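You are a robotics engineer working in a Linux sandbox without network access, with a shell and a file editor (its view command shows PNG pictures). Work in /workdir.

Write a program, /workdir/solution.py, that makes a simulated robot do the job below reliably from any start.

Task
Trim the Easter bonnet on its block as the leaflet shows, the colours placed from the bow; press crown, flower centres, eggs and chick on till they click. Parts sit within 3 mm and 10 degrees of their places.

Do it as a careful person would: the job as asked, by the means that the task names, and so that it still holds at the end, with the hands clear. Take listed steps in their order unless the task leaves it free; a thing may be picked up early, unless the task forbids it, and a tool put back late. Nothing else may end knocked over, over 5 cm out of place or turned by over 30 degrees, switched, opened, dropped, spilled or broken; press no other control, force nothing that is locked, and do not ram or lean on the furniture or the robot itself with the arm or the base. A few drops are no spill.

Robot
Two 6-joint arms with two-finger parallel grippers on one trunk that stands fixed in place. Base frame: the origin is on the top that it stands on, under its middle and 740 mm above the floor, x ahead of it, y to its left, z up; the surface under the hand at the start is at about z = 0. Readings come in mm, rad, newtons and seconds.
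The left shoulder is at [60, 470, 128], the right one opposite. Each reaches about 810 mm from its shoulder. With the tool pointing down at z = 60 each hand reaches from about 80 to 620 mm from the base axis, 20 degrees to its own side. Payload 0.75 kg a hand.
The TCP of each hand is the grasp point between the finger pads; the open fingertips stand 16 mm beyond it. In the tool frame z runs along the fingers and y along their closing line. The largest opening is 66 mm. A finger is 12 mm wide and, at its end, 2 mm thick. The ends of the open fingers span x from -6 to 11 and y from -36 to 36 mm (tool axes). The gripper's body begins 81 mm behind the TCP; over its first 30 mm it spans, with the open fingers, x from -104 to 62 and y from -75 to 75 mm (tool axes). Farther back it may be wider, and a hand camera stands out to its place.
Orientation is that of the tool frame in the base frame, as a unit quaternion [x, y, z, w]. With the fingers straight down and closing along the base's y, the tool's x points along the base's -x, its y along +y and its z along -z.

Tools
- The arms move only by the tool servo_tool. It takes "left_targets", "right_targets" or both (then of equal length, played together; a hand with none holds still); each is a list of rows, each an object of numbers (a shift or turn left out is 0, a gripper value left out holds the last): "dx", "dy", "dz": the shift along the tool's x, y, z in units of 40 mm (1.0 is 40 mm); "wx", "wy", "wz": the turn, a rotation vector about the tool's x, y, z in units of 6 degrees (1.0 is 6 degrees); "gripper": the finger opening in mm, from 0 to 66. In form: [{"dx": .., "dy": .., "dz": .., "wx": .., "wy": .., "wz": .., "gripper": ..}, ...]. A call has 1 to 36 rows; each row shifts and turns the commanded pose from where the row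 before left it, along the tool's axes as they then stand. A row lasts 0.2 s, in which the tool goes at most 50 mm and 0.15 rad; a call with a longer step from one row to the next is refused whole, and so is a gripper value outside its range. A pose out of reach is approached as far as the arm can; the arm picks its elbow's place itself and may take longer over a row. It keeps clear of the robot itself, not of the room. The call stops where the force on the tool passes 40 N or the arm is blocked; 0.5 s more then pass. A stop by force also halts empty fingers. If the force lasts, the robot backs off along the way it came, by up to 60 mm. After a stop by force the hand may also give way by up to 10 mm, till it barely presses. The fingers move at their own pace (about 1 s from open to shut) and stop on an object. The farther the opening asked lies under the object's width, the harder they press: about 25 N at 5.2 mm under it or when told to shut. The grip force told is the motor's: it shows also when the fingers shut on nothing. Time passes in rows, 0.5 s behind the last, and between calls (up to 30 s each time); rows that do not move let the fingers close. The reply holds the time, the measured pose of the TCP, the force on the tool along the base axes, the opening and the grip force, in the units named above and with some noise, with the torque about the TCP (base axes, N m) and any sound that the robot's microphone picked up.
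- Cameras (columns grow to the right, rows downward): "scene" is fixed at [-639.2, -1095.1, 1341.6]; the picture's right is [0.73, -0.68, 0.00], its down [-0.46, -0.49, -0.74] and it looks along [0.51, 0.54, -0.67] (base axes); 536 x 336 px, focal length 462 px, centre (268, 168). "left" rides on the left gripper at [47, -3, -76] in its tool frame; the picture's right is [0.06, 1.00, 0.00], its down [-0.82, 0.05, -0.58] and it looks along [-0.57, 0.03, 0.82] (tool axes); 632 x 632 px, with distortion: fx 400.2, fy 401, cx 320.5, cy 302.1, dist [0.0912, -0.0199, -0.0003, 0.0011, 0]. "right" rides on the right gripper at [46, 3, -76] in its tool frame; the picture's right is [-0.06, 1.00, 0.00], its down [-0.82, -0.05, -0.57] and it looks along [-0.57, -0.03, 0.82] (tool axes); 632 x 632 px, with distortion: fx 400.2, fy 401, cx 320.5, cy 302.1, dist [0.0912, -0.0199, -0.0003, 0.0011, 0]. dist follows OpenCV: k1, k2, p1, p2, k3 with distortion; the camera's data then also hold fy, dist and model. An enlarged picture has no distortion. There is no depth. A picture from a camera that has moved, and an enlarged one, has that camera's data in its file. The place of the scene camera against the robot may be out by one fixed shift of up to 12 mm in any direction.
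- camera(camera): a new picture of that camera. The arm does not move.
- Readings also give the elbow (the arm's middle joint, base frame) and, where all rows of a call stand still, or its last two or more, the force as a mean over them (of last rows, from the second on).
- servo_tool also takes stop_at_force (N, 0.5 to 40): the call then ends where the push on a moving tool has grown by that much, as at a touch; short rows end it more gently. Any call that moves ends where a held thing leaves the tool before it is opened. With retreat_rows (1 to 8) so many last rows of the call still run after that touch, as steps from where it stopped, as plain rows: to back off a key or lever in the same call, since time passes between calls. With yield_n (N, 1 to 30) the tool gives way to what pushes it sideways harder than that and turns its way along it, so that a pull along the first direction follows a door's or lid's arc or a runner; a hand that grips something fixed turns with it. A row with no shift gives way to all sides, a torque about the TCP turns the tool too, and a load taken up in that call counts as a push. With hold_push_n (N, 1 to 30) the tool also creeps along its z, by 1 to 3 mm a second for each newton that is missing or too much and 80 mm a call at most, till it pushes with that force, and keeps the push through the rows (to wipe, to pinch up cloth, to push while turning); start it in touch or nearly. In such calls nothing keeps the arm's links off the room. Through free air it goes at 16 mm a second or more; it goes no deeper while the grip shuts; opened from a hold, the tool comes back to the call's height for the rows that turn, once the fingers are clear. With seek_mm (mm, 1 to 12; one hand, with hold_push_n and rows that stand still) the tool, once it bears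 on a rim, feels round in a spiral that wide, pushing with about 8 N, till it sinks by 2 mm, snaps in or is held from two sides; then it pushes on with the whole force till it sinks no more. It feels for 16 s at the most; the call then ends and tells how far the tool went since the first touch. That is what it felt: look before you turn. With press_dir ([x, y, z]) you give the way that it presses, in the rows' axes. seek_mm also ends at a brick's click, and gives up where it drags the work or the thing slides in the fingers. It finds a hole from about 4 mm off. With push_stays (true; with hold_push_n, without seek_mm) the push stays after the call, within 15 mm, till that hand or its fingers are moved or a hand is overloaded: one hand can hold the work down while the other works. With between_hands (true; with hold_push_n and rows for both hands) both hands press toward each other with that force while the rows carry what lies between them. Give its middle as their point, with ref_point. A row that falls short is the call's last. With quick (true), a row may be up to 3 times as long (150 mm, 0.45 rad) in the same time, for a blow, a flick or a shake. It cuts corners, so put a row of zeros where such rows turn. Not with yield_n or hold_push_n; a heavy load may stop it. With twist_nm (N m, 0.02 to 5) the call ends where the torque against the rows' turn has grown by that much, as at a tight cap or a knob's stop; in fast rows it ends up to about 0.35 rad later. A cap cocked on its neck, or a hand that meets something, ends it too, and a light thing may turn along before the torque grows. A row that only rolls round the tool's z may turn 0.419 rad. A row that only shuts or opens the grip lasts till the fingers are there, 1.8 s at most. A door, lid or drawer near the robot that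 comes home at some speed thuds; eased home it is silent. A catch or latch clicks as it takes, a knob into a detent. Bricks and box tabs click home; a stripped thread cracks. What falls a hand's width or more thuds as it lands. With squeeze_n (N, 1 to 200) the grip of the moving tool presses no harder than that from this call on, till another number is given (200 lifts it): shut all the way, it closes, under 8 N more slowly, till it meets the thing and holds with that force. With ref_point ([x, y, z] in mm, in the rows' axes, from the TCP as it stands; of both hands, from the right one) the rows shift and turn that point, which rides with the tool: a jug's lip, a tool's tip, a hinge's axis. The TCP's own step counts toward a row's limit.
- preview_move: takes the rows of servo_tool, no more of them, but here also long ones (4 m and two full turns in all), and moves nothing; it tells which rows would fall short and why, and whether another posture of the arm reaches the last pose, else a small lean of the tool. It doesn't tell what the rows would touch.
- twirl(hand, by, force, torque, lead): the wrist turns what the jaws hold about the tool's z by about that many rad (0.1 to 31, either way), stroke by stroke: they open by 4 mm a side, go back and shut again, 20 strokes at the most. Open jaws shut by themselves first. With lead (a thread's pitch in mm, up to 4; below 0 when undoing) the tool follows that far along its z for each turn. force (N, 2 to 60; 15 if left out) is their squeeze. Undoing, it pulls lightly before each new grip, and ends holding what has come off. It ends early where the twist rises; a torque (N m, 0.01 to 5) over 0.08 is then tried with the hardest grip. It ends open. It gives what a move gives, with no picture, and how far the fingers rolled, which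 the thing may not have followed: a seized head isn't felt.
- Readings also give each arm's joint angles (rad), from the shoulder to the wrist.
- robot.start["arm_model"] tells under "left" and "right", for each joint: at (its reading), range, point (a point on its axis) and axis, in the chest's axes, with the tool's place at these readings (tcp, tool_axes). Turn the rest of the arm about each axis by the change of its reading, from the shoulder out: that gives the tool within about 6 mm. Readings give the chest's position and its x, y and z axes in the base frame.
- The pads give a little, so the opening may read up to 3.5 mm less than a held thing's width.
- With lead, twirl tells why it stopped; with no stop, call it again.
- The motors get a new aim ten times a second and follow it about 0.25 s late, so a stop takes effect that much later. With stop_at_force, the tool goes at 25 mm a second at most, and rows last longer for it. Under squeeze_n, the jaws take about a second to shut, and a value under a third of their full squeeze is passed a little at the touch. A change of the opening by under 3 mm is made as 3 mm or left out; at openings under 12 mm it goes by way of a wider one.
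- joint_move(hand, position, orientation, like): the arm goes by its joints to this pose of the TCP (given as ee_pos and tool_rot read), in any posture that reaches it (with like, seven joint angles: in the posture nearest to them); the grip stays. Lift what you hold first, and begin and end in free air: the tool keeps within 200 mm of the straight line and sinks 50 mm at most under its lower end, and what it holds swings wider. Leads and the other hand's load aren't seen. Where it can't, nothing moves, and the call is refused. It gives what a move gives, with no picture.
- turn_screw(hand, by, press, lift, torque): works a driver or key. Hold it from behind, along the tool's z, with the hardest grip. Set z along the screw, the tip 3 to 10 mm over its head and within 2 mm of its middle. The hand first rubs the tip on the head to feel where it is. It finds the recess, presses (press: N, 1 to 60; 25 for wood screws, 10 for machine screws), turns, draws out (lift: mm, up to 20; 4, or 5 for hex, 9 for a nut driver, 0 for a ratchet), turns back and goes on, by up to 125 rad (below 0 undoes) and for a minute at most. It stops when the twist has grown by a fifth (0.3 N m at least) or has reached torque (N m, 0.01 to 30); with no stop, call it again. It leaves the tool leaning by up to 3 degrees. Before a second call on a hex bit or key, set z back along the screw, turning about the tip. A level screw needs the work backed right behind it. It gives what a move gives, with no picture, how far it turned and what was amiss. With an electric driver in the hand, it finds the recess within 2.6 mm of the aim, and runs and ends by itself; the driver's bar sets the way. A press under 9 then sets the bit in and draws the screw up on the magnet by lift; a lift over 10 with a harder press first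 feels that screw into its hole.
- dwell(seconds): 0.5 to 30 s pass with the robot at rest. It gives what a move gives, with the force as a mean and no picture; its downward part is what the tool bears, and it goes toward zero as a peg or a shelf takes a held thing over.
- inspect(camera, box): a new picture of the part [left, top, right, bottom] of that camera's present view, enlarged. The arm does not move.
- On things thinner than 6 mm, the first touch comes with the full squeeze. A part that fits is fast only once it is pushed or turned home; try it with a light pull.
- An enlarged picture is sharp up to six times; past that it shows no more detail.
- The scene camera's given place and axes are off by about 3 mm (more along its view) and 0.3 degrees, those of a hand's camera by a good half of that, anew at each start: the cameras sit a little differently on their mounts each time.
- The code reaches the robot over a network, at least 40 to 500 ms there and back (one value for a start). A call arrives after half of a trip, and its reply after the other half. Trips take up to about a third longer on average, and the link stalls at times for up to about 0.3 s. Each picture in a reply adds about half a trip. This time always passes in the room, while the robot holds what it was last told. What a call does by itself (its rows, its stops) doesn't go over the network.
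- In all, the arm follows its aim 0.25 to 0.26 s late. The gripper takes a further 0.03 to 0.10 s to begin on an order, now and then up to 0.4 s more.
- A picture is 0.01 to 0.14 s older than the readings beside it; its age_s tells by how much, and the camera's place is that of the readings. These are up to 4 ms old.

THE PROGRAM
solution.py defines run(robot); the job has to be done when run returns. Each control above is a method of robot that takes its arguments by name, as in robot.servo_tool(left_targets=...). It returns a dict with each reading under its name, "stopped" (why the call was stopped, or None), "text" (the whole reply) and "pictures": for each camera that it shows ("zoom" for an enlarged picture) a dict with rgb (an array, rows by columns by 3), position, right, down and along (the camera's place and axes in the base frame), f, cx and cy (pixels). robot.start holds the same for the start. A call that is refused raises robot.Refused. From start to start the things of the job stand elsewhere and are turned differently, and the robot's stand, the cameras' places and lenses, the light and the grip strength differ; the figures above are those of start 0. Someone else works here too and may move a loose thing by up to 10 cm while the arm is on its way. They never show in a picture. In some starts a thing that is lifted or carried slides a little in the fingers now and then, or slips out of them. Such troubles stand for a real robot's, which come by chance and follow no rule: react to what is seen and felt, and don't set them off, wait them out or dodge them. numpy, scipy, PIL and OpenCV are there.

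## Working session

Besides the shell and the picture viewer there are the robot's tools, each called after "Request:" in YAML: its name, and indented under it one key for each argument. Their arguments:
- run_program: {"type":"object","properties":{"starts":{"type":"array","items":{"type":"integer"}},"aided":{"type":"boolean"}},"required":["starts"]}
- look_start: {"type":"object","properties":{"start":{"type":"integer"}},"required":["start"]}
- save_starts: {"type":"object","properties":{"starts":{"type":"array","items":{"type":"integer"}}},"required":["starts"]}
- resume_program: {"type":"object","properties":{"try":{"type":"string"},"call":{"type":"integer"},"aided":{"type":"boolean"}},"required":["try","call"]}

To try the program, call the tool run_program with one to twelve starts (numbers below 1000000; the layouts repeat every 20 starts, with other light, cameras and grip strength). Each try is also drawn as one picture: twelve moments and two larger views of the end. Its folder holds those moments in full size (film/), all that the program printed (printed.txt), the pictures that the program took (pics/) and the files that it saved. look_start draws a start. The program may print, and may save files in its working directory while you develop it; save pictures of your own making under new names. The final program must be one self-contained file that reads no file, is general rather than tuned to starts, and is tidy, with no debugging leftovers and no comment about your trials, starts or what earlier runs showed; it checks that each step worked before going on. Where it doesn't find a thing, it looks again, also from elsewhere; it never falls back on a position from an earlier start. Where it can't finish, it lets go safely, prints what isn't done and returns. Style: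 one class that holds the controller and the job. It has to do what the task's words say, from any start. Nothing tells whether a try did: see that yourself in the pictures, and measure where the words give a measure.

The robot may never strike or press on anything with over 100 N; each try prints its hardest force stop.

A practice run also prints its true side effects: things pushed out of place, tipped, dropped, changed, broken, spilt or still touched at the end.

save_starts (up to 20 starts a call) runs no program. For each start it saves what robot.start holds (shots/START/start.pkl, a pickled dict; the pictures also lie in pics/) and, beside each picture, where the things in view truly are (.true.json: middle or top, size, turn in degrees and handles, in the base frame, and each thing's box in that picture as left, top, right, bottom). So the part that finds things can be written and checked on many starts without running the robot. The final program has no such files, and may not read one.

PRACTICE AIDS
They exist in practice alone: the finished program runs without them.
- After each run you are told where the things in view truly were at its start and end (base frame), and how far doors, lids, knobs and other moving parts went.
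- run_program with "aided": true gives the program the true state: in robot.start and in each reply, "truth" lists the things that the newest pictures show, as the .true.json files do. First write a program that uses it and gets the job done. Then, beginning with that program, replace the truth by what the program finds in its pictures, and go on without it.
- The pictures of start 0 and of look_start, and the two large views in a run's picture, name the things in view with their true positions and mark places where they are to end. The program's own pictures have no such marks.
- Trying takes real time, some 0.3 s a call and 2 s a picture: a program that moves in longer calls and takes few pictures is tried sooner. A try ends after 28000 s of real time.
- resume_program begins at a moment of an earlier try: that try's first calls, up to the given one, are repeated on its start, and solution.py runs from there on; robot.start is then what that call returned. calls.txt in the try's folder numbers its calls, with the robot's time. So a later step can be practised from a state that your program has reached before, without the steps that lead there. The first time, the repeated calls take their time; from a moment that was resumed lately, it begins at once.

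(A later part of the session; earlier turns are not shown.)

Request:
run_program:
  starts: [0,2,5,12,15,18]
  aided: true

```text
start 0: the program ran to its end; ended at 561 s after 183 calls; force stops 0; side effects: none; picture: runs/049_start0/film.png
truly, at the start (base frame, mm): wooden hat block middle [253.0, -26.0, 34.0], turned -89.0 degrees; bonnet brim middle [215.0, 233.0, 13.0], turned -125.0 degrees; lilac hatband middle [407.0, 190.0, 7.0], turned 14.0 degrees; yarn nest middle [429.0, 322.0, 7.0], turned -105.0 degrees; felt leaf ring middle [224.0, -180.0, 6.0], turned 130.0 degrees; large pink flower middle [371.0, -324.0, 9.0], turned 22.0 degrees; small purple flower middle [451.0, -403.0, 9.0], turned 106.0 degrees; felt leaf ring middle [225.0, -437.0, 6.0], turned -174.0 degrees; large lilac flower middle [290.0, -322.0, 9.0], turned -64.0 degrees; small white flower middle [-4.0, -188.0, 9.0], turned 127.0 degrees; felt leaf ring middle [204.0, -331.0, 6.0], turned -59.0 degrees; large purple flower middle [373.0, -243.0, 9.0], turned 76.0 degrees; small pink flower middle [1.0, -298.0, 9.0], turned 127.0 degrees; bonnet crown middle [428.0, 85.0, 26.0], turned -80.0 degrees; felt chick middle [378.0, 415.0, 12.0], turned -18.0 degrees; blue felt egg middle [219.0, -118.0, 12.0], turned 70.0 degrees
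truly, at the end (base frame, mm): wooden hat block middle [253.0, -26.0, 34.0], turned -89.0 degrees; bonnet brim middle [215.0, 233.0, 13.0], turned -125.0 degrees; lilac hatband middle [407.0, 190.0, 7.0], turned 14.0 degrees; yarn nest middle [429.0, 322.0, 7.0], turned -105.0 degrees; felt leaf ring middle [224.0, -180.0, 6.0], turned 130.0 degrees; large pink flower middle [371.0, -324.0, 9.0], turned 22.0 degrees; small purple flower middle [451.0, -403.0, 9.0], turned 106.0 degrees; felt leaf ring middle [225.0, -437.0, 6.0], turned -174.0 degrees; large lilac flower middle [290.0, -322.0, 9.0], turned -64.0 degrees; small white flower middle [-4.0, -188.0, 9.0], turned 127.0 degrees; felt leaf ring middle [204.0, -331.0, 6.0], turned -59.0 degrees; small pink flower middle [1.0, -298.0, 9.0], turned 127.0 degrees; bonnet crown middle [428.0, 85.0, 26.0], turned -80.0 degrees; felt chick middle [339.0, 118.0, 20.0], turned 1.0 degrees; flower centre middle [122.0, -133.0, 8.0], turned 3.0 degrees; blue felt egg middle [219.0, -118.0, 12.0], turned 70.0 degrees

 
 
 
 
 
 
 
 
 
 
 
 
 
 
 
 
 
 
 
 
 
 
 
 
 
 
 
 
 
 
 
 
 
 
 
 
 
 
 
 
 
 
 
 
 
 
 
 
 
 
 
 
 
 
 
 
 
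 
 
 
 
 
 
 
 
 
 
 
 
 
 
 
 
 
 
 
 
 
 
 
 
 
 
 
 
 
 
 
 
 
 
 
 
 
 
 
 
 
 
 
 
 
 
 
 
 
 
 
 
 
 
 
 
 
 
 
 
 
 
 
 
 
 
 
 
 
 
 
 
 
 
 
 
 
 
 
 
 
 
 
 
 
 
 
 
 
 
 
 
 
 
 
 
 
 
 
 
 
 
 
 
 
 
 
 
 
 
 
 
 
 
 
 
 
 
 
 
 
 
 
 
 
 
 
 
 
 
 
 
 
 
 
 
 
 
 
 
 
 
 
 
 
 
 
 
 
 
 
 
 
 
 
 
 
 
 
 
 
 
 
 
 
 
 
 
 
 
 
 
 
 
 
 
 
 
 
 
 
 
 
 
 
 
 
 
 
 
 
 
 
 
 
 
 
 
 
 
 
 
 
 
 
 
 
 
 
 
 
 
 
 
 
 
 
 
 
 
 
 
 
 
 
 
 
 
 
 
 
 
 
 
 
 
 
 
 
 
 
 
 
 
 
 
 
 
 
 
 
 
 
 
 
 
 
 
 
 
 
 
 
 
 
 
 
 
 
 
 
 
 
 
 
 
 
 
 
 
 
 
 
 
 
 
 
 
 
 
 
 
 
 
 
 
 
 
 
 
 
 
 
 
 
 
 
 
 
 
 
 
 
 
 
 
 
 
 
 
 
 
 
 
 
 
 
 
 
 
 
 
 
 
 
 
 
 
 
 
 
 
 
 
 
 
 
 
 
 
 
 
 
 
 
 
 
 
 
 
 
 
 
 
 
 
 
 
 
 
 
 
 
 
 
 
 
 
 
 
 
 
 
 
 
 
 
 
 
 
 
 
 
 
 
 
 
 
 
 
 
 
 
 
 
 
 
 
 
 
 
 
 
 
 
 
 
 
 
 
 
 
 
 
 
 
 
 
 
 
 
 
 
 
 
 
 
 
 
 
 
 
 
 
 
 
 
 
 
 
 
 
 
 
 
 
 
 
 
 
 
 
 
 
 
 
 
 
 
 
 
 
 
 
 
 
 
 
 
 
 
 
 
 
 
 
 
 
 
 
 
 
 
 
 
 
 
 
 
 
 
 
 
 
 
 
 
 
 
 
 
 
 
 
 
 
 
 
 
 
 
 
 
 
 
 
 
 
 
 
 
 
 
 
 
 
 
 
 
 
 
 
 
 
 
 
 
 
 
 
 
 
 
 
 
 
 
 
 
 
 
 
 
 
 
 
 
 
 
 
 
 
 
 
 
 
 
 
 
 
 
 
 
 
 
 
 
 
 
 
 
 
 
 
 
 
 
 
 
 
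 
 
 
 
 
 
 
 
 
 
 
 
 
 
 
 
 
 
 
 
 
 
 
 
 
 
 
 
 
 
 
 
 
 
 
 
 
 
 
 
 
 
 
 
 
 
 
 
 
 
 
 
 
 
 
 
 
 
 
 
 
 
 
 
 
 
 
 
 
 
 
 
 
 
 
 
 
 
 
 
 
 
 
 
 
 
 
 
 
 
 
 
 
 
 
 
 
 
 
 
 
 
 
 
 
 
 
 
 
 
 
 
 
 
 
 
 
 
 
 
 
 
 
 
 
 
 
 
 
 
 
 
 
 
 
 
 
 
 
 
 
 
 
 
 
 
 
 
 
 
 
 
 
 
 
 
 
 
 
 
 
 
 
 
 
 
 
 
 
 
 
 
 
 
 
 
 
 
 
 
 
 
 
 
 
 
 
 
 
 
 
 
 
 
 
 
 
 
 
 
 
 
 
 
 
 
 
 
 
 
 
 
 
 
 
 
 
 
 
 
 
 
 
 
 
 
 
 
 
 
 
 
 
 
 
 
 
 
 
 
 
 
 
 
 
 
 
 
 
 
 
 
 
 
 
 
 
 
 
 
 
 
 
 
 
 
 
 
 
 
 
 
 
 
 
 
 
 
 
 
 
 
 
 
 
 
 
 
 
 
 
 
 
 
 
 
 
 
 
 
 
 
 
 
 
 
 
 
 
 
 
 
 
 
 
 
 
 
 
 
 
 
 
 
 
 
 
 
 
 
 
 
 
 
 
 
 
 
 
 
 
 
 
 
 
 
 
 
 
 
 
 
 
 
 
 
 
 
 
 
 
 
 
 
 
 
 
 
 
 
 
 
 
 
 
 
 
 
 
 
 
 
 
 
 
 
 
 
 
 
 
 
 
 
 
 
 
 
 
 
 
 
 
 
 
 
 
 
 
 
 
 
 
 
 
 
 
 
 
 
 
 
 
 
 
 
 
 
 
 
 
 
 
 
 
 
 
 
 
 
 
 
 
 
 
 
 
 
 
 
 
 
 
 
 
 
 
 
 
 
 
 
 
 
 
 
 
 
 
 
 
 
 
 
 
 
 
 
 
 
 
 
 
 
 
 
 
 
 
 
 
 
 
 
 
 
 
 
 
 
 
 
 
 
 
 
 
 
 
 
 
 
 
 
 
 
 
 
 
 
 
 
 
 
 
 
 
 
 
 
 
 
 
 
 
 
 
 
 
 
 
 
 
 
 
 
 
 
 
 
 
 
 
 
 
 
 
 
 END CAP undone 20 mishaps 0 183 calls 561 s sim 445 s real 69 s cpu

start 2: the program ran to its end; ended at 561 s after 230 calls; force stops 0; side effects: none; picture: runs/049_start2/film.png
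truly, at the start (base frame, mm): wooden hat block middle [339.0, 68.0, 34.0], turned -103.0 degrees; bonnet brim middle [220.0, 348.0, 13.0], turned -92.0 degrees; lilac hatband middle [449.0, 230.0, 7.0], turned -31.0 degrees; yarn nest middle [391.0, 452.0, 7.0], turned -59.0 degrees; felt leaf ring middle [194.0, -85.0, 6.0], turned -80.0 degrees; large pink flower middle [424.0, -306.0, 9.0], turned 20.0 degrees; small purple flower middle [193.0, -156.0, 9.0], turned 179.0 degrees; felt leaf ring middle [101.0, -153.0, 6.0], turned 127.0 degrees; large lilac flower middle [335.0, -261.0, 9.0], turned -73.0 degrees; small white flower middle [155.0, -344.0, 9.0], turned -75.0 degrees; felt leaf ring middle [248.0, -300.0, 6.0], turned -57.0 degrees; large purple flower middle [173.0, 29.0, 9.0], turned -15.0 degrees; small pink flower middle [346.0, -130.0, 9.0], turned -29.0 degrees; bonnet crown middle [492.0, 399.0, 26.0], turned 147.0 degrees; felt chick middle [431.0, 306.0, 12.0], turned -84.0 degrees; flower centre middle [296.0, -178.0, 8.0], turned 33.0 degrees
truly, at the end (base frame, mm): wooden hat block middle [339.0, 68.0, 34.0], turned -103.0 degrees; bonnet brim middle [338.0, 68.0, 53.0], turned -91.0 degrees; lilac hatband middle [338.0, 67.0, 50.0], turned 12.0 degrees; yarn nest middle [391.0, 452.0, 7.0], turned -59.0 degrees; felt leaf ring middle [247.0, -109.0, 6.0], turned -78.0 degrees; large pink flower middle [424.0, -306.0, 9.0], turned 20.0 degrees; small purple flower middle [193.0, -156.0, 9.0], turned 179.0 degrees; felt leaf ring middle [101.0, -153.0, 6.0], turned 127.0 degrees; large lilac flower middle [335.0, -261.0, 9.0], turned -73.0 degrees; small white flower middle [155.0, -344.0, 9.0], turned -75.0 degrees; felt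 leaf ring middle [248.0, -300.0, 6.0], turned -57.0 degrees; large purple flower middle [173.0, 29.0, 9.0], turned -15.0 degrees; small pink flower middle [346.0, -130.0, 9.0], turned -29.0 degrees; bonnet crown middle [338.0, 68.0, 69.0], turned 143.0 degrees; felt chick middle [191.0, 176.0, 20.0], turned -46.0 degrees; blue felt egg middle [453.0, -163.0, 12.0], turned -34.0 degrees

 
 
 
 
 
 
 
 
 
 
 
 
 
 
 
 
 
 
 
 
 
 
 
 
 
 
 
 
 
 
 
 
 
 
 
 
 
 
 
 
 
 
 
 
 
 
 
 
 
 
 
 
 
 
 
 
 
 
 
 
 
 
 
 
 
 
 
 
 
 
 
 
 
 
 
 
 
 
 
 
 
 
 
 
 
 
 
 
 
 
 
 
 
 
 
 
 
 
 
 
 
 
 
 
 
 
 
 
 
 
 
 
 
 
 
 
 
 
 
 
 
 
 
 
 
 
 
 
 
 
 
 
 
 
 
 
 
 
 
 
 
 
 
 
 
 
 
 
 
 
 
 
 
 
 
 
 
 
 
 
 
 
 
 
 
 
 
 
 
 
 
 
 
 
 
 
 
 
 
 
 
 
 
 
 
 
 
 
 
 
 
 
 
 
 
 
 
 
 
 
 
 
 
 
 
 
 
 
 
 
 
 
 
 
 
 
 
 
 
 
 
 
 
 
 
 
 
 
 
 
 
 
 
 
 
 
 
 
 
 
 
 
 
 
 
 
 
 
 
 
 
 
 
 
 
 
 
 
 
 
 
 
 
 
 
 
 
 
 
 
 
 
 
 
 
 
 
 
 
 
 
 
 
 
 
 
 
 
 
 
 
 
 
 
 
 
 
 
 
 
 
 
 
 
 
 
 
 
 
 
 
 
 
 
 
 
 
 
 
 
 
 
 
 
 
 
 
 
 
 
 
 
 
 
 
 
 
 
 
 
 
 
 
 
 
 
 
 
 
 
 
 
 
 
 
 
 
 
 
 
 
 
 
 
 
 
 
 
 
 
 
 
 
 
 
 
 
 
 
 
 
 
 
 
 
 
 
 
 
 
 
 
 
 
 
 
 
 
 
 
 
 
 
 
 
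 
 
 
 
 
 
 
 
 
 
 
 
 
 
 
 
 
 
 
 
 
 
 
 
 
 
 
 
 
 
 
 
 
 
 
 
 
 
 
 
 
 
 
 
 
 
 
 
 
 
 
 
 
 
 
 
 
 
 
 
 
 
 
 
 
 
 
 
 
 
 
 
 
 
 
 
 
 
 
 
 
 
 
 
 
 
 
 
 
 
 
 
 
 
 
 
 
 
 
 
 
 
 
 
 
 
 
 
 
 
 
 
 
 
 
 
 
 
 
 
 
 
 
 
 
 
 
 
 
 
 
 
 
 
 
 
 
 
 
 
 
 
 
 
 
 
 
 
 
 
 
 
 
 
 
 
 
 
 
 
 
 
 
 
 
 
 
 
 
 
 
 
 
 
 
 
 
 
 
 
 
 
 
 
 
 
 
 
 
 
 
 
 
 
 
 
 
 
 
 
 
 
 
 
 
 
 
 
 
 
 
 
 
 
 
 
 
 
 
 
 
 
 
 
 
 
 
 
 
 
 
 
 
 
 
 
 
 
 
 
 
 
 
 
 
 
 
 
 
 
 
 
 
 
 
 
 
 
 
 
 
 
 
 
 
 
 
 
 
 
 
 
 
 
 
 
 
 
 
 
 
 
 
 
 
 
 
 
 
 
 
 
 
 
 
 
 
 
 
 
 
 
 
 
 
 
 
 
 
 
 
 
 
 
 
 
 
 
 
 
 
 
 
 
 
 
 
 
 
 
 
 
 
 
 
 
 
 
 
 
 
 
 
 
 
 
 
 
 
 
 
 
 
 
 
 
 
 
 
 
 
 
 
 
 
 
 
 
 
 
 
 
 
 
 
 
 
 
 
 
 
 
 
 
 
 
 
 
 
 
 
 
 
 
 
 
 
 
 
 
 
 
 
 
 
 
 
 
 
 
 
 
 
 
 
 
 
 
 
 
 
 
 
 
 
 
 
 
 
 
 
 
 
 
 
 
 
 
 
 
 
 
 
 
 
 
 
 
 
 
 
 
 
 
 
 
 
 
 
 
 
 
 
 
 
 
 
 
 
 
 
 
 
 
 
 
 
 
 
 
 
 
 
 
 
 
 
 
 
 
 
 
 
 
 
 
 
 
 
 
 
 
 
 
 
 
 
 
 
 
 
 
 
 
 
 
 
 
 
 
 
 
 
 
 
 
 
 
 
 
 
 
 
 
 
 
 
 
 
 
 
 
 
 
 
 
 
 
 
 
 
 
 
 
 
 
 
 
 
 
 
 
 
 
 
 
 
 
 
 
 
 
 
 
 
 
 
 
 
 
 
 
 
 
 
 
 
 
 
 
 
 
 
 
 
 
 
 
 
 
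 
 
 
 
 
 
 
 
 
 
 
 
 
 
 
 
 
 
 
 
 
 
 
 
 
 
 
 
 
 
 
 
 
 
 
 
 
 
 
 
 
 
 
 
 
 
 
 
 
 
 
 
 
 
 
 
 
 
 
 
 
 
 
 
 
 
 
 
 
 
 
 
 
 
 
 
 
 
 
 
 
 
 
 
 
 
 
 
 
 
 
 
 
 
 
 
 
 
 
 
 
 
 
 
 
 
 
 
 
 
 
 
 
 
 
 
 
 
 
 
 
 
 
 
 
 
 
 
 
 
 
 
 
 
 
 
 
 
 
 
 
 
 
 
 
 
 
 
 
 
 
 
 
 
 
 
 
 
 
 
 
 
 
 
 
 
 
 
 
 
 
 
 
 
 
 
 
 
 
 
 
 
 
 
 
 
 
 
 
 
 
 
 
 
 
 
 
 
 
 
 
 
 
 
 
 
 
 
 
 
 END CAP undone 17 mishaps 0 230 calls 561 s sim 452 s real 56 s cpu

start 5: the program ran to its end; ended at 563 s after 251 calls; force stops 0; side effects: none; picture: runs/049_start5/film.png
truly, at the start (base frame, mm): wooden hat block middle [326.0, 137.0, 34.0], turned -91.0 degrees; bonnet brim middle [318.0, 331.0, 13.0], turned -89.0 degrees; lilac hatband middle [499.0, 308.0, 7.0], turned -87.0 degrees; yarn nest middle [477.0, 383.0, 7.0], turned -7.0 degrees; felt leaf ring middle [247.0, -21.0, 6.0], turned -92.0 degrees; large pink flower middle [190.0, -278.0, 9.0], turned 78.0 degrees; small purple flower middle [327.0, -263.0, 9.0], turned 88.0 degrees; felt leaf ring middle [115.0, -38.0, 6.0], turned -55.0 degrees; large lilac flower middle [111.0, 87.0, 9.0], turned -179.0 degrees; small white flower middle [340.0, -163.0, 9.0], turned 163.0 degrees; felt leaf ring middle [253.0, -178.0, 6.0], turned -56.0 degrees; large purple flower middle [356.0, 3.0, 9.0], turned 4.0 degrees; small pink flower middle [357.0, -65.0, 9.0], turned 16.0 degrees; bonnet crown middle [474.0, 211.0, 26.0], turned -78.0 degrees; felt chick middle [339.0, 482.0, 12.0], turned 99.0 degrees; flower centre middle [419.0, -187.0, 8.0], turned -96.0 degrees
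truly, at the end (base frame, mm): bonnet brim middle [326.0, 137.0, 53.0], turned -88.0 degrees; lilac hatband middle [326.0, 138.0, 50.0], turned -115.0 degrees; yarn nest middle [477.0, 383.0, 7.0], turned -7.0 degrees; felt leaf ring middle [316.0, 72.0, 49.0], turned -88.0 degrees; large pink flower middle [190.0, -278.0, 9.0], turned 78.0 degrees; small purple flower middle [327.0, -263.0, 9.0], turned 88.0 degrees; felt leaf ring middle [386.0, 162.0, 49.0], turned -28.0 degrees; large lilac flower middle [111.0, 87.0, 9.0], turned -179.0 degrees; small white flower middle [340.0, -163.0, 9.0], turned 163.0 degrees; felt leaf ring middle [253.0, -178.0, 6.0], turned -56.0 degrees; large purple flower middle [356.0, 3.0, 9.0], turned 4.0 degrees; small pink flower middle [357.0, -65.0, 9.0], turned 16.0 degrees; bonnet crown middle [326.0, 137.0, 69.0], turned -78.0 degrees; felt chick middle [462.0, 554.0, 20.0], turned -152.0 degrees; flower centre middle [419.0, -187.0, 8.0], turned -96.0 degrees; blue felt egg middle [199.0, -108.0, 12.0], turned -65.0 degrees

 
 
 
 
 
 
 
 
 
 
 
 
 
 
 
 
 
 
 
 
 
 
 
 
 
 
 
 
 
 
 
 
 
 
 
 
 
 
 
 
 
 
 
 
 
 
 
 
 
 
 
 
 
 
 
 
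 
 
 
 
 
 
 
 
 
 
 
 
 
 
 
 
 
 
 
 
 
 
 
 
 
 
 
 
 
 
 
 
 
 
 
 
 
 
 
 
 
 
 
 
 
 
 
 
 
 
 
 
 
 
 
 
 
 
 
 
 
 
 
 
 
 
 
 
 
 
 
 
 
 
 
 
 
 
 
 
 
 
 
 
 
 
 
 
 
 
 
 
 
 
 
 
 
 
 
 
 
 
 
 
 
 
 
 
 
 
 
 
 
 
 
 
 
 
 
 
 
 
 
 
 
 
 
 
 
 
 
 
 
 
 
 
 
 
 
 
 
 
 
 
 
 
 
 
 
 
 
 
 
 
 
 
 
 
 
 
 
 
 
 
 
 
 
 
 
 
 
 
 
 
 
 
 
 
 
 
 
 
 
 
 
 
 
 
 
 
 
 
 
 
 
 
 
 
 
 
 
 
 
 
 
 
 
 
 
 
 
 
 
 
 
 
 
 
 
 
 
 
 
 
 
 
 
 
 
 
 
 
 
 
 
 
 
 
 
 
 
 
 
 
 
 
 
 
 
 
 
 
 
 
 
 
 
 
 
 
 
 
 
 
 
 
 
 
 
 
 
 
 
 
 
 
 
 
 
 
 
 
 
 
 
 
 
 
 
 
 
 
 
 
 
 
 
 
 
 
 
 
 
 
 
 
 
 
 
 
 
 
 
 
 
 
 
 
 
 
 
 
 
 
 
 
 
 
 
 
 
 
 
 
 
 
 
 
 
 
 
 
 
 
 
 
 
 
 
 
 
 
 
 
 
 
 
 
 
 
 
 
 
 
 
 
 
 
 
 
 
 
 
 
 
 
 
 
 
 
 
 
 
 
 
 
 
 
 
 
 
 
 
 
 
 
 
 
 
 
 
 
 
 
 
 
 
 
 
 
 
 
 
 
 
 
 
 
 
 
 
 
 
 
 
 
 
 
 
 
 
 
 
 
 
 
 
 
 
 
 
 
 
 
 
 
 
 
 
 
 
 
 
 
 
 
 
 
 
 
 
 
 
 
 
 
 
 
 
 
 
 
 
 
 
 
 
 
 
 
 
 
 
 
 
 
 
 
 
 
 
 
 
 
 
 
 
 
 
 
 
 
 
 
 
 
 
 
 
 
 
 
 
 
 
 
 
 
 
 
 
 
 
 
 
 
 
 
 
 
 
 
 
 
 
 
 
 
 
 
 
 
 
 
 
 
 
 
 
 
 
 
 
 
 
 
 
 
 
 
 
 
 
 
 
 
 
 
 
 
 
 
 
 
 
 
 
 
 
 
 
 
 
 
 
 
 
 
 
 
 
 
 
 
 
 
 
 
 
 
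 
 
 
 
 
 
 
 
 
 
 
 
 
 
 
 
 
 
 
 
 
 
 
 
 
 
 
 
 
 
 
 
 
 
 
 
 
 
 
 
 
 
 
 
 
 
 
 
 
 
 
 
 
 
 
 
 
 
 
 
 
 
 
 
 
 
 
 
 
 
 
 
 
 
 
 
 
 
 
 
 
 
 
 
 
 
 
 
 
 
 
 
 
 
 
 
 
 
 
 
 
 
 
 
 
 
 
 
 
 
 
 
 
 
 
 
 
 
 
 
 
 
 
 
 
 
 
 
 
 
 
 
 
 
 
 
 
 
 
 
 
 
 
 
 
 
 
 
 
 
 
 
 
 
 
 
 
 
 
 
 
 
 
 
 
 
 
 
 
 
 
 
 
 
 
 
 
 
 
 
 
 
 
 
 
 
 
 
 
 
 
 
 
 
 
 
 
 
 
 
 
 
 
 
 
 
 
 
 
 
 
 
 
 
 
 
 
 
 
 
 
 
 
 
 
 
 
 
 
 
 
 
 
 
 
 
 
 
 
 
 
 
 
 
 
 
 
 
 
 
 
 
 
 
 
 
 
 
 
 
 
 
 
 
 
 
 
 
 
 
 
 
 
 
 
 
 
 
 
 
 
 
 
 
 
 
 
 
 
 
 
 
 
 
 
 
 
 
 
 
 
 
 
 
 
 
 
 
 
 
 
 
 
 
 
 
 
 
 
 
 
 
 
 
 
 
 
 
 
 
 
 
 
 
 
 
 
 
 
 
 
 
 
 
 
 
 
 
 
 
 
 
 
 
 
 
 
 
 
 
 
 
 
 
 
 
 
 
 
 
 
 
 
 
 
 
 
 
 
 
 
 
 
 
 
 
 
 
 
 
 
 
 
 
 
 
 
 
 
 
 
 
 
 
 
 
 
 
 
 
 
 
 
 
 
 
 
 
 
 
 
 
 
 
 
 
 
 
 
 
 
 
 
 
 
 
 
 
 
 
 
 
 
 
 
 
 
 
 
 
 
 
 
 
 
 
 
 
 
 
 
 
 
 
 
 
 
 
 
 
 
 
 
 
 
 
 
 
 
 
 
 
 
 
 
 
 
 
 
 
 
 
 
 
 
 
 
 
 
 
 
 
 
 
 
 
 
 
 
 
 
 
 
 
 
 
 
 
 
 
 
 
 
 
 
 
 
 
 
 
 
 
 
 
 
 
 
 
 
 
 
 
 
 
 
 
 
 
 
 
 
 
 
 
 
 
 
 
 
 END CAP undone 15 mishaps 0 251 calls 563 s sim 475 s real 58 s cpu

start 12: the program ran to its end; ended at 566 s after 231 calls; force stops 0; side effects: none; picture: runs/049_start12/film.png
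truly, at the start (base frame, mm): wooden hat block middle [294.0, 90.0, 34.0], turned -90.0 degrees; bonnet brim middle [257.0, 284.0, 13.0], turned -92.0 degrees; lilac hatband middle [434.0, 192.0, 7.0], turned 64.0 degrees; yarn nest middle [420.0, 369.0, 7.0], turned -42.0 degrees; felt leaf ring middle [135.0, -44.0, 6.0], turned -111.0 degrees; large pink flower middle [272.0, -43.0, 9.0], turned -93.0 degrees; small purple flower middle [418.0, -343.0, 9.0], turned 4.0 degrees; felt leaf ring middle [203.0, -138.0, 6.0], turned -73.0 degrees; large lilac flower middle [40.0, -263.0, 9.0], turned -89.0 degrees; small white flower middle [-16.0, -102.0, 9.0], turned -118.0 degrees; felt leaf ring middle [215.0, -276.0, 6.0], turned -56.0 degrees; large purple flower middle [151.0, 95.0, 9.0], turned 63.0 degrees; small pink flower middle [435.0, -245.0, 9.0], turned -159.0 degrees; bonnet crown middle [263.0, 449.0, 26.0], turned -109.0 degrees; felt chick middle [362.0, 463.0, 12.0], turned -146.0 degrees; flower centre middle [487.0, 54.0, 8.0], turned 4.0 degrees
truly, at the end (base frame, mm): bonnet brim middle [294.0, 90.0, 53.0], turned -91.0 degrees; lilac hatband middle [293.0, 89.0, 50.0], turned 62.0 degrees; yarn nest middle [420.0, 369.0, 7.0], turned -42.0 degrees; felt leaf ring middle [280.0, 25.0, 49.0], turned -91.0 degrees; large pink flower middle [272.0, -43.0, 9.0], turned -93.0 degrees; small purple flower middle [418.0, -343.0, 9.0], turned 4.0 degrees; large lilac flower middle [40.0, -263.0, 9.0], turned -89.0 degrees; small white flower middle [-16.0, -102.0, 9.0], turned -118.0 degrees; felt leaf ring middle [215.0, -276.0, 6.0], turned -56.0 degrees; large purple flower middle [151.0, 95.0, 9.0], turned 63.0 degrees; small pink flower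 middle [435.0, -245.0, 9.0], turned -159.0 degrees; bonnet crown middle [294.0, 90.0, 69.0], turned -108.0 degrees; felt chick middle [447.0, 535.0, 20.0], turned 174.0 degrees; flower centre middle [487.0, 54.0, 8.0], turned 4.0 degrees; flower centre middle [485.0, -281.0, 8.0], turned 144.0 degrees; orange felt egg middle [393.0, -160.0, 12.0], turned -42.0 degrees

 
 
 
 
 
 
 
 
 
 
 
 
 
 
 
 
 
 
 
 
 
 
 
 
 
 
 
 
 
 
 
 
 
 
 
 
 
 
 
 
 
 
 
 
 
 
 
 
 
 
 
 
 
 
 
 
 
 
 
 
 
 
 
 
 
 
 
 
 
 
 
 
 
 
 
 
 
 
 
 
 
 
 
 
 
 
 
 
 
 
 
 
 
 
 
 
 
 
 
 
 
 
 
 
 
 
 
 
 
 
 
 
 
 
 
 
 
 
 
 
 
 
 
 
 
 
 
 
 
 
 
 
 
 
 
 
 
 
 
 
 
 
 
 
 
 
 
 
 
 
 
 
 
 
 
 
 
 
 
 
 
 
 
 
 
 
 
 
 
 
 
 
 
 
 
 
 
 
 
 
 
 
 
 
 
 
 
 
 
 
 
 
 
 
 
 
 
 
 
 
 
 
 
 
 
 
 
 
 
 
 
 
 
 
 
 
 
 
 
 
 
 
 
 
 
 
 
 
 
 
 
 
 
 
 
 
 
 
 
 
 
 
 
 
 
 
 
 
 
 
 
 
 
 
 
 
 
 
 
 
 
 
 
 
 
 
 
 
 
 
 
 
 
 
 
 
 
 
 
 
 
 
 
 
 
 
 
 
 
 
 
 
 
 
 
 
 
 
 
 
 
 
 
 
 
 
 
 
 
 
 
 
 
 
 
 
 
 
 
 
 
 
 
 
 
 
 
 
 
 
 
 
 
 
 
 
 
 
 
 
 
 
 
 
 
 
 
 
 
 
 
 
 
 
 
 
 
 
 
 
 
 
 
 
 
 
 
 
 
 
 
 
 
 
 
 
 
 
 
 
 
 
 
 
 
 
 
 
 
 
 
 
 
 
 
 
 
 
 
 
 
 
 
 
 
 
 
 
 
 
 
 
 
 
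 
 
 
 
 
 
 
 
 
 
 
 
 
 
 
 
 
 
 
 
 
 
 
 
 
 
 
 
 
 
 
 
 
 
 
 
 
 
 
 
 
 
 
 
 
 
 
 
 
 
 
 
 
 
 
 
 
 
 
 
 
 
 
 
 
 
 
 
 
 
 
 
 
 
 
 
 
 
 
 
 
 
 
 
 
 
 
 
 
 
 
 
 
 
 
 
 
 
 
 
 
 
 
 
 
 
 
 
 
 
 
 
 
 
 
 
 
 
 
 
 
 
 
 
 
 
 
 
 
 
 
 
 
 
 
 
 
 
 
 
 
 
 
 
 
 
 
 
 
 
 
 
 
 
 
 
 
 
 
 
 
 
 
 
 
 
 
 
 
 
 
 
 
 
 
 
 
 
 
 
 
 
 
 
 
 
 
 
 
 
 
 
 
 
 
 
 
 
 
 
 
 
 
 
 
 
 
 
 
 
 
 
 
 
 
 
 
 
 
 
 
 
 
 
 
 
 
 
 
 
 
 
 
 
 
 
 
 
 
 
 
 
 
 
 
 
 
 
 
 
 
 
 
 
 
 
 
 
 
 
 
 
 
 
 
 
 
 
 
 
 
 
 
 
 
 
 
 
 
 
 
 
 
 
 
 
 
 
 
 
 
 
 
 
 
 
 
 
 
 
 
 
 
 
 
 
 
 
 
 
 
 
 
 
 
 
 
 
 
 
 
 
 
 
 
 
 
 
 
 
 
 
 
 
 
 
 
 
 
 
 
 
 
 
 
 
 
 
 
 
 
 
 
 
 
 
 
 
 
 
 
 
 
 
 
 
 
 
 
 
 
 
 
 
 
 
 
 
 
 
 
 
 
 
 
 
 
 
 
 
 
 
 
 
 
 
 
 
 
 
 
 
 
 
 
 
 
 
 
 
 
 
 
 
 
 
 
 
 
 
 
 
 
 
 
 
 
 
 
 
 
 
 
 
 
 
 
 
 
 
 
 
 
 
 
 
 
 
 
 
 
 
 
 
 
 
 
 
 
 
 
 
 
 
 
 
 
 
 
 
 
 
 
 
 
 
 
 
 
 
 
 
 
 
 
 
 
 
 
 
 
 
 
 
 
 
 
 
 
 
 
 
 
 
 
 
 
 
 
 
 
 
 
 
 
 
 
 
 
 
 
 
 
 
 
 
 
 
 
 
 
 
 
 
 
 
 
 
 
 
 
 
 
 
 
 
 
 
 
 
 
 
 
 
 
 
 
 
 
 
 
 
 
 
 
 
 
 
 
 
 
 
 
 
 
 
 
 
 
 
 
 
 
 
 
 
 
 
 
 
 
 
 
 
 
 
 
 
 
 
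 
 
 
 
 
 
 
 
 
 
 
 
 
 
 
 
 
 
 
 
 
 
 
 
 
 
 
 
 
 
 
 
 
 
 
 
 
 
 
 
 
 
 
 
 
 
 
 
 
 
 
 
 
 
 
 
 
 
 
 
 
 
 
 
 
 
 
 
 
 
 
 
 
 
 
 
 
 
 
 
 
 
 
 
 
 
 
 
 
 
 
 
 
 
 
 
 
 
 
 
 
 
 
 
 
 
 
 
 
 
 
 
 
 
 
 
 
 
 
 
 
 
 
 
 
 
 
 
 
 
 
 
 
 
 
 
 
 
 
 
 
 
 
 
 
 
 
 
 
 
 
 
 
 
 
 
 
 
 
 
 
 
 
 
 
 
 
 
 
 
 
 
 
 
 
 
 
 
 
 
 
 
 
 
 
 
 
 
 
 
 
 
 
 
 
 
 
 
 
 
 
 END CAP undone 16 mishaps 0 231 calls 566 s sim 485 s real 56 s cpu

start 15: the program ran to its end; ended at 561 s after 216 calls; force stops 0; side effects: hat crown is still touched; hat crown does not stay where it was left; picture: runs/049_start15/film.png
truly, at the start (base frame, mm): wooden hat block middle [354.0, 43.0, 34.0], turned -93.0 degrees; bonnet brim middle [233.0, 258.0, 13.0], turned 179.0 degrees; lilac hatband middle [486.0, 251.0, 7.0], turned -79.0 degrees; yarn nest middle [357.0, 412.0, 7.0], turned -81.0 degrees; felt leaf ring middle [194.0, -32.0, 6.0], turned -117.0 degrees; large pink flower middle [343.0, -235.0, 9.0], turned -94.0 degrees; small purple flower middle [353.0, -80.0, 9.0], turned -126.0 degrees; felt leaf ring middle [245.0, -201.0, 6.0], turned -88.0 degrees; large lilac flower middle [374.0, -350.0, 9.0], turned 98.0 degrees; small white flower middle [121.0, -29.0, 9.0], turned -165.0 degrees; felt leaf ring middle [92.0, -198.0, 6.0], turned -179.0 degrees; large purple flower middle [422.0, -193.0, 9.0], turned 125.0 degrees; small pink flower middle [466.0, -374.0, 9.0], turned -147.0 degrees; bonnet crown middle [491.0, 93.0, 26.0], turned 16.0 degrees; felt chick middle [391.0, 297.0, 12.0], turned 167.0 degrees; flower centre middle [416.0, -119.0, 8.0], turned 32.0 degrees
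truly, at the end (base frame, mm): bonnet brim middle [354.0, 43.0, 53.0], turned 180.0 degrees; lilac hatband middle [486.0, 251.0, 7.0], turned -79.0 degrees; yarn nest middle [357.0, 412.0, 7.0], turned -81.0 degrees; felt leaf ring middle [194.0, -32.0, 6.0], turned -117.0 degrees; large pink flower middle [343.0, -235.0, 9.0], turned -94.0 degrees; small purple flower middle [353.0, -80.0, 9.0], turned -126.0 degrees; felt leaf ring middle [245.0, -201.0, 6.0], turned -88.0 degrees; large lilac flower middle [374.0, -350.0, 9.0], turned 98.0 degrees; small white flower middle [121.0, -29.0, 9.0], turned -165.0 degrees; felt leaf ring middle [92.0, -198.0, 6.0], turned -179.0 degrees; large purple flower middle [422.0, -193.0, 9.0], turned 125.0 degrees; small pink flower middle [466.0, -374.0, 9.0], turned -147.0 degrees; bonnet crown middle [356.0, 43.0, 91.0], turned 18.0 degrees; flower centre middle [416.0, -119.0, 8.0], turned 32.0 degrees; blue felt egg middle [276.0, -351.0, 12.0], turned 174.0 degrees; flower centre middle [174.0, 76.0, 8.0], turned -30.0 degrees

 
 
 
 
 
 
 
 
 
 
 
 
 
 
 
 
 
 
 
 
 
 
 
 
 
 
 
 
 
 
 
 
 
 
 
 
 
 
 
 
 
 
 
 
 
 
 
 
 
 
 
 
 
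 
 
 
 
 
 
 
 
 
 
 
 
 
 
 
 
 
 
 
 
 
 
 
 
 
 
 
 
 
 
 
 
 
 
 
 
 
 
 
 
 
 
 
 
 
 
 
 
 
 
 
 
 
 
 
 
 
 
 
 
 
 
 
 
 
 
 
 
 
 
 
 
 
 
 
 
 
 
 
 
 
 
 
 
 
 
 
 
 
 
 
 
 
 
 
 
 
 
 
 
 
 
 
 
 
 
 
 
 
 
 
 
 
 
 
 
 
 
 
 
 
 
 
 
 
 
 
 
 
 
 
 
 
 
 
 
 
 
 
 
 
 
 
 
 
 
 
 
 
 
 
 
 
 
 
 
 
 
 
 
 
 
 
 
 
 
 
 
 
 
 
 
 
 
 
 
 
 
 
 
 
 
 
 
 
 
 
 
 
 
 
 
 
 
 
 
 
 
 
 
 
 
 
 
 
 
 
 
 
 
 
 
 
 
 
 
 
 
 
 
 
 
 
 
 
 
 
 
 
 
 
 
 
 
 
 
 
 
 
 
 
 
 
 
 
 
 
 
 
 
 
 
 
 
 
 
 
 
 
 
 
 
 
 
 
 
 
 
 
 
 
 
 
 
 
 
 
 
 
 
 
 
 
 
 
 
 
 
 
 
 
 
 
 
 
 
 
 
 
 
 
 
 
 
 
 
 
 
 
 
 
 
 
 
 
 
 
 
 
 
 
 
 
 
 
 
 
 
 
 
 
 
 
 
 
 
 
 
 
 
 
 
 
 
 
 
 
 
 
 
 
 
 
 
 
 
 
 
 
 
 
 
 
 
 
 
 
 
 
 
 
 
 
 
 
 
 
 
 
 
 
 
 
 
 
 
 
 
 
 
 
 
 
 
 
 
 
 
 
 
 
 
 
 
 
 
 
 
 
 
 
 
 
 
 
 
 
 
 
 
 
 
 
 
 
 
 
 
 
 
 
 
 
 
 
 
 
 
 
 
 
 
 
 
 
 
 
 
 
 
 
 
 
 
 
 
 
 
 
 
 
 
 
 
 
 
 
 
 
 
 
 
 
 
 
 
 
 
 
 
 
 
 
 
 
 
 
 
 
 
 
 
 
 
 
 
 
 
 
 
 
 
 
 
 
 
 
 
 
 
 
 
 
 
 
 
 
 
 
 
 
 
 
 
 
 
 
 
 
 
 
 
 
 
 
 
 
 
 
 
 
 
 
 
 
 
 
 
 
 
 
 
 
 
 
 
 
 
 
 
 
 
 
 
 
 
 
 
 
 
 
 
 
 
 
 
 
 
 
 
 
 
 
 
 
 
 
 
 
 
 
 
 
 
 
 
 
 
 
 
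 
 
 
 
 
 
 
 
 
 
 
 
 
 
 
 
 
 
 
 
 
 
 
 
 
 
 
 
 
 
 
 
 
 
 
 
 
 
 
 
 
 
 
 
 
 
 
 
 
 
 
 
 
 
 
 
 
 
 
 
 
 
 
 
 
 
 
 
 
 
 
 
 
 
 
 
 
 
 
 
 
 
 
 
 
 
 
 
 
 
 
 
 
 
 
 
 
 
 
 
 
 
 
 
 
 
 
 
 
 
 
 
 
 
 
 
 
 
 
 
 
 
 
 
 
 
 
 
 
 
 
 
 
 
 
 
 
 
 
 
 
 
 
 
 
 
 
 
 
 
 
 
 
 
 
 
 
 
 
 
 
 
 
 
 
 
 
 
 
 
 
 
 
 
 
 
 
 
 
 
 
 
 
 
 
 
 
 
 
 
 
 
 
 
 
 
 
 
 
 
 
 
 
 
 
 
 
 
 
 
 
 
 
 
 
 
 
 
 
 
 
 
 
 
 
 
 
 
 
 
 
 
 
 
 
 
 
 
 
 
 
 
 
 
 
 
 
 
 
 
 
 
 
 
 
 
 
 
 
 
 
 
 
 
 
 
 
 
 
 
 
 
 
 
 
 
 
 
 
 
 
 
 
 
 
 
 
 
 
 
 
 
 
 
 
 
 
 
 
 
 
 
 
 
 
 
 
 
 
 
 
 
 
 
 
 
 
 
 
 
 
 
 
 
 
 
 
 
 
 
 
 
 
 
 
 
 
 
 
 
 
 
 
 
 
 
 
 
 
 
 
 
 
 
 
 
 
 
 
 
 
 
 
 
 
 
 
 
 
 
 
 
 
 
 
 
 
 
 
 
 
 
 
 
 
 
 
 
 
 
 
 
 
 
 
 
 
 
 
 
 
 
 
 
 
 
 
 
 
 
 
 
 
 
 
 
 
 
 
 
 
 
 
 
 
 
 
 
 
 
 
 
 
 
 
 
 
 
 
 
 
 
 
 
 
 
 
 
 
 
 
 
 
 
 
 
 
 
 
 
 
 
 
 
 
 
 
 
 
 
 
 
 
 
 
 
 
 
 
 
 
 
 
 
 
 
 
 
 
 
 
 
 
 
 
 
 
 
 
 
 
 
 
 
 
 
 
 
 
 
 
 
 
 
 
 
 
 
 
 
 
 
 
 
 
 
 
 
 
 
 
 
 
 
 
 
 
 
 
 
 
 
 
 
 
 
 
 
 
 
 
 
 
 
 
 
 
 
 
 
 
 
 END CAP undone 19 mishaps 0 216 calls 561 s sim 452 s real 64 s cpu

start 18: the program ran to its end; ended at 569 s after 197 calls; force stops 0; side effects: none; picture: runs/049_start18/film.png
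truly, at the start (base frame, mm): wooden hat block middle [314.0, 238.0, 34.0], turned -99.0 degrees; bonnet brim middle [307.0, 466.0, 13.0], turned -95.0 degrees; lilac hatband middle [484.0, 522.0, 7.0], turned -105.0 degrees; yarn nest middle [439.0, 609.0, 7.0], turned -178.0 degrees; felt leaf ring middle [245.0, 77.0, 6.0], turned -83.0 degrees; large pink flower middle [365.0, -64.0, 9.0], turned -107.0 degrees; small purple flower middle [173.0, -7.0, 9.0], turned -152.0 degrees; felt leaf ring middle [239.0, -189.0, 6.0], turned -179.0 degrees; large lilac flower middle [382.0, -141.0, 9.0], turned -165.0 degrees; small white flower middle [114.0, 133.0, 9.0], turned 16.0 degrees; felt leaf ring middle [160.0, -78.0, 6.0], turned 102.0 degrees; large purple flower middle [345.0, 98.0, 9.0], turned -40.0 degrees; small pink flower middle [363.0, 23.0, 9.0], turned -171.0 degrees; bonnet crown middle [466.0, 285.0, 26.0], turned 154.0 degrees; felt chick middle [391.0, 680.0, 12.0], turned 12.0 degrees; flower centre middle [484.0, 398.0, 8.0], turned -147.0 degrees
truly, at the end (base frame, mm): bonnet brim middle [314.0, 238.0, 53.0], turned -87.0 degrees; lilac hatband middle [314.0, 239.0, 50.0], turned -100.0 degrees; yarn nest middle [439.0, 609.0, 7.0], turned -178.0 degrees; felt leaf ring middle [245.0, 77.0, 6.0], turned -83.0 degrees; large pink flower middle [365.0, -64.0, 9.0], turned -107.0 degrees; small purple flower middle [173.0, -7.0, 9.0], turned -152.0 degrees; felt leaf ring middle [239.0, -189.0, 6.0], turned -179.0 degrees; large lilac flower middle [382.0, -141.0, 9.0], turned -165.0 degrees; small white flower middle [114.0, 133.0, 9.0], turned 16.0 degrees; felt leaf ring middle [160.0, -78.0, 6.0], turned 102.0 degrees; large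 purple flower middle [345.0, 98.0, 9.0], turned -40.0 degrees; bonnet crown middle [314.0, 238.0, 69.0], turned 154.0 degrees; felt chick middle [423.0, 367.0, 20.0], turned 11.0 degrees; flower centre middle [484.0, 398.0, 8.0], turned -147.0 degrees; flower centre middle [476.0, -40.0, 18.0], turned -5.0 degrees; orange felt egg middle [531.0, 41.0, 12.0], turned -170.0 degrees

 
 
 
 
 
 
 
 
 
 
 
 
 
 
 
 
 
 
 
 
 
 
 
 
 
 
 
 
 
 
 
 
 
 
 
 
 
 
 
 
 
 
 
 
 
 
 
 
 
 
 
 
 
 
 
 
 
 
 
 
 
 
 
 
 
 
 
 
 
 
 
 
 
 
 
 
 
 
 
 
 
 
 
 
 
 
 
 
 
 
 
 
 
 
 
 
 
 
 
 
 
 
 
 
 
 
 
 
 
 
 
 
 
 
 
 
 
 
 
 
 
 
 
 
 
 
 
 
 
 
 
 
 
 
 
 
 
 
 
 
 
 
 
 
 
 
 
 
 
 
 
 
 
 
 
 
 
 
 
 
 
 
 
 
 
 
 
 
 
 
 
 
 
 
 
 
 
 
 
 
 
 
 
 
 
 
 
 
 
 
 
 
 
 
 
 
 
 
 
 
 
 
 
 
 
 
 
 
 
 
 
 
 
 
 
 
 
 
 
 
 
 
 
 
 
 
 
 
 
 
 
 
 
 
 
 
 
 
 
 
 
 
 
 
 
 
 
 
 
 
 
 
 
 
 
 
 
 
 
 
 
 
 
 
 
 
 
 
 
 
 
 
 
 
 
 
 
 
 
 
 
 
 
 
 
 
 
 
 
 
 
 
 
 
 
 
 
 
 
 
 
 
 
 
 
 
 
 
 
 
 
 
 
 
 
 
 
 
 
 
 
 
 
 
 
 
 
 
 
 
 
 
 
 
 
 
 
 
 
 
 
 
 
 
 
 
 
 
 
 
 
 
 
 
 
 
 
 
 
 
 
 
 
 
 
 
 
 
 
 
 
 
 
 
 
 
 
 
 
 
 
 
 
 
 
 
 
 
 
 
 
 
 
 
 
 
 
 
 
 
 
 
 
 
 
 
 
 
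 
 
 
 
 
 
 
 
 
 
 
 
 
 
 
 
 
 
 
 
 
 
 
 
 
 
 
 
 
 
 
 
 
 
 
 
 
 
 
 
 
 
 
 
 
 
 
 
 
 
 
 
 
 
 
 
 
 
 
 
 
 
 
 
 
 
 
 
 
 
 
 
 
 
 
 
 
 
 
 
 
 
 
 
 
 
 
 
 
 
 
 
 
 
 
 
 
 
 
 
 
 
 
 
 
 
 
 
 
 
 
 
 
 
 
 
 
 
 
 
 
 
 
 
 
 
 
 
 
 
 
 
 
 
 
 
 
 
 
 
 
 
 
 
 
 
 
 
 
 
 
 
 
 
 
 
 
 
 
 
 
 
 
 
 
 
 
 
 
 
 
 
 
 
 
 
 
 
 
 
 
 
 
 
 
 
 
 
 
 
 
 
 
 
 
 
 
 
 
 
 
 
 
 
 
 
 
 
 
 
 
 
 
 
 
 
 
 
 
 
 
 
 
 
 
 
 
 
 
 
 
 
 
 
 
 
 
 
 
 
 
 
 
 
 
 
 
 
 
 
 
 
 
 
 
 
 
 
 
 
 
 
 
 
 
 
 
 
 
 
 
 
 
 
 
 
 
 
 
 
 
 
 
 
 
 
 
 
 
 
 
 
 
 
 
 
 
 
 
 
 
 
 
 
 
 
 
 
 
 
 
 
 
 
 
 
 
 
 
 
 
 
 
 
 
 
 
 
 
 
 
 
 
 
 
 
 
 
 
 
 
 
 
 
 
 
 
 
 
 
 
 
 
 
 
 
 
 
 
 
 
 
 
 
 
 
 
 
 
 
 
 
 
 
 
 
 
 
 
 
 
 
 
 
 
 
 
 
 
 
 
 
 
 
 
 
 
 
 
 
 
 
 
 
 
 
 
 
 
 
 
 
 
 
 
 
 
 
 
 
 
 
 
 
 
 
 
 
 
 
 
 
 
 
 
 
 
 
 
 
 
 
 
 
 
 
 
 
 
 
 
 
 
 
 
 
 
 
 
 
 
 
 
 
 
 
 
 
 
 
 
 
 
 
 
 
 
 
 
 
 
 
 
 
 
 
 
 
 
 
 
 
 
 
 
 
 
 
 
 
 
 
 
 
 
 
 
 
 
 
 
 
 
 
 
 
 
 
 
 
 
 
 
 
 
 
 
 
 
 
 
 
 
 
 
 
 
 
 
 
 
 
 
 
 
 
 
 
 
 
 
 
 
 
 
 
 
 
 
 
 
 
 
 
 
 
 
 
 
 
 
 
 
 
 
 
 
 
 
 
 
 
 
 
 
 
 
 
 
 
 
 
 
 
 
 
 
 
 
 
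 
 
 
 
 
 
 
 
 
 
 
 
 
 
 
 
 
 
 
 
 
 
 
 
 
 
 
 
 
 
 
 
 
 
 
 
 
 
 
 
 
 
 
 
 
 
 
 
 
 
 
 
 
 
 
 
 
 
 
 
 
 
 
 
 
 
 
 
 
 
 
 
 
 
 
 
 
 
 
 
 
 
 
 
 
 
 
 
 
 
 
 
 
 
 
 
 
 
 
 
 
 
 
 
 
 
 
 
 
 
 
 
 
 
 
 
 
 
 
 
 
 
 
 
 
 
 
 
 
 
 
 
 
 
 
 
 
 
 
 
 
 
 
 
 
 
 
 
 
 
 
 
 
 
 
 
 
 
 
 
 
 
 
 
 
 
 
 
 
 
 
 
 
 
 
 
 
 
 
 
 
 
 
 
 
 
 
 
 
 
 
 
 
 
 
 
 
 
 
 
 
 
 
 
 
 
 
 END CAP undone 17 mishaps 0 197 calls 569 s sim 435 s real 52 s cpu
```

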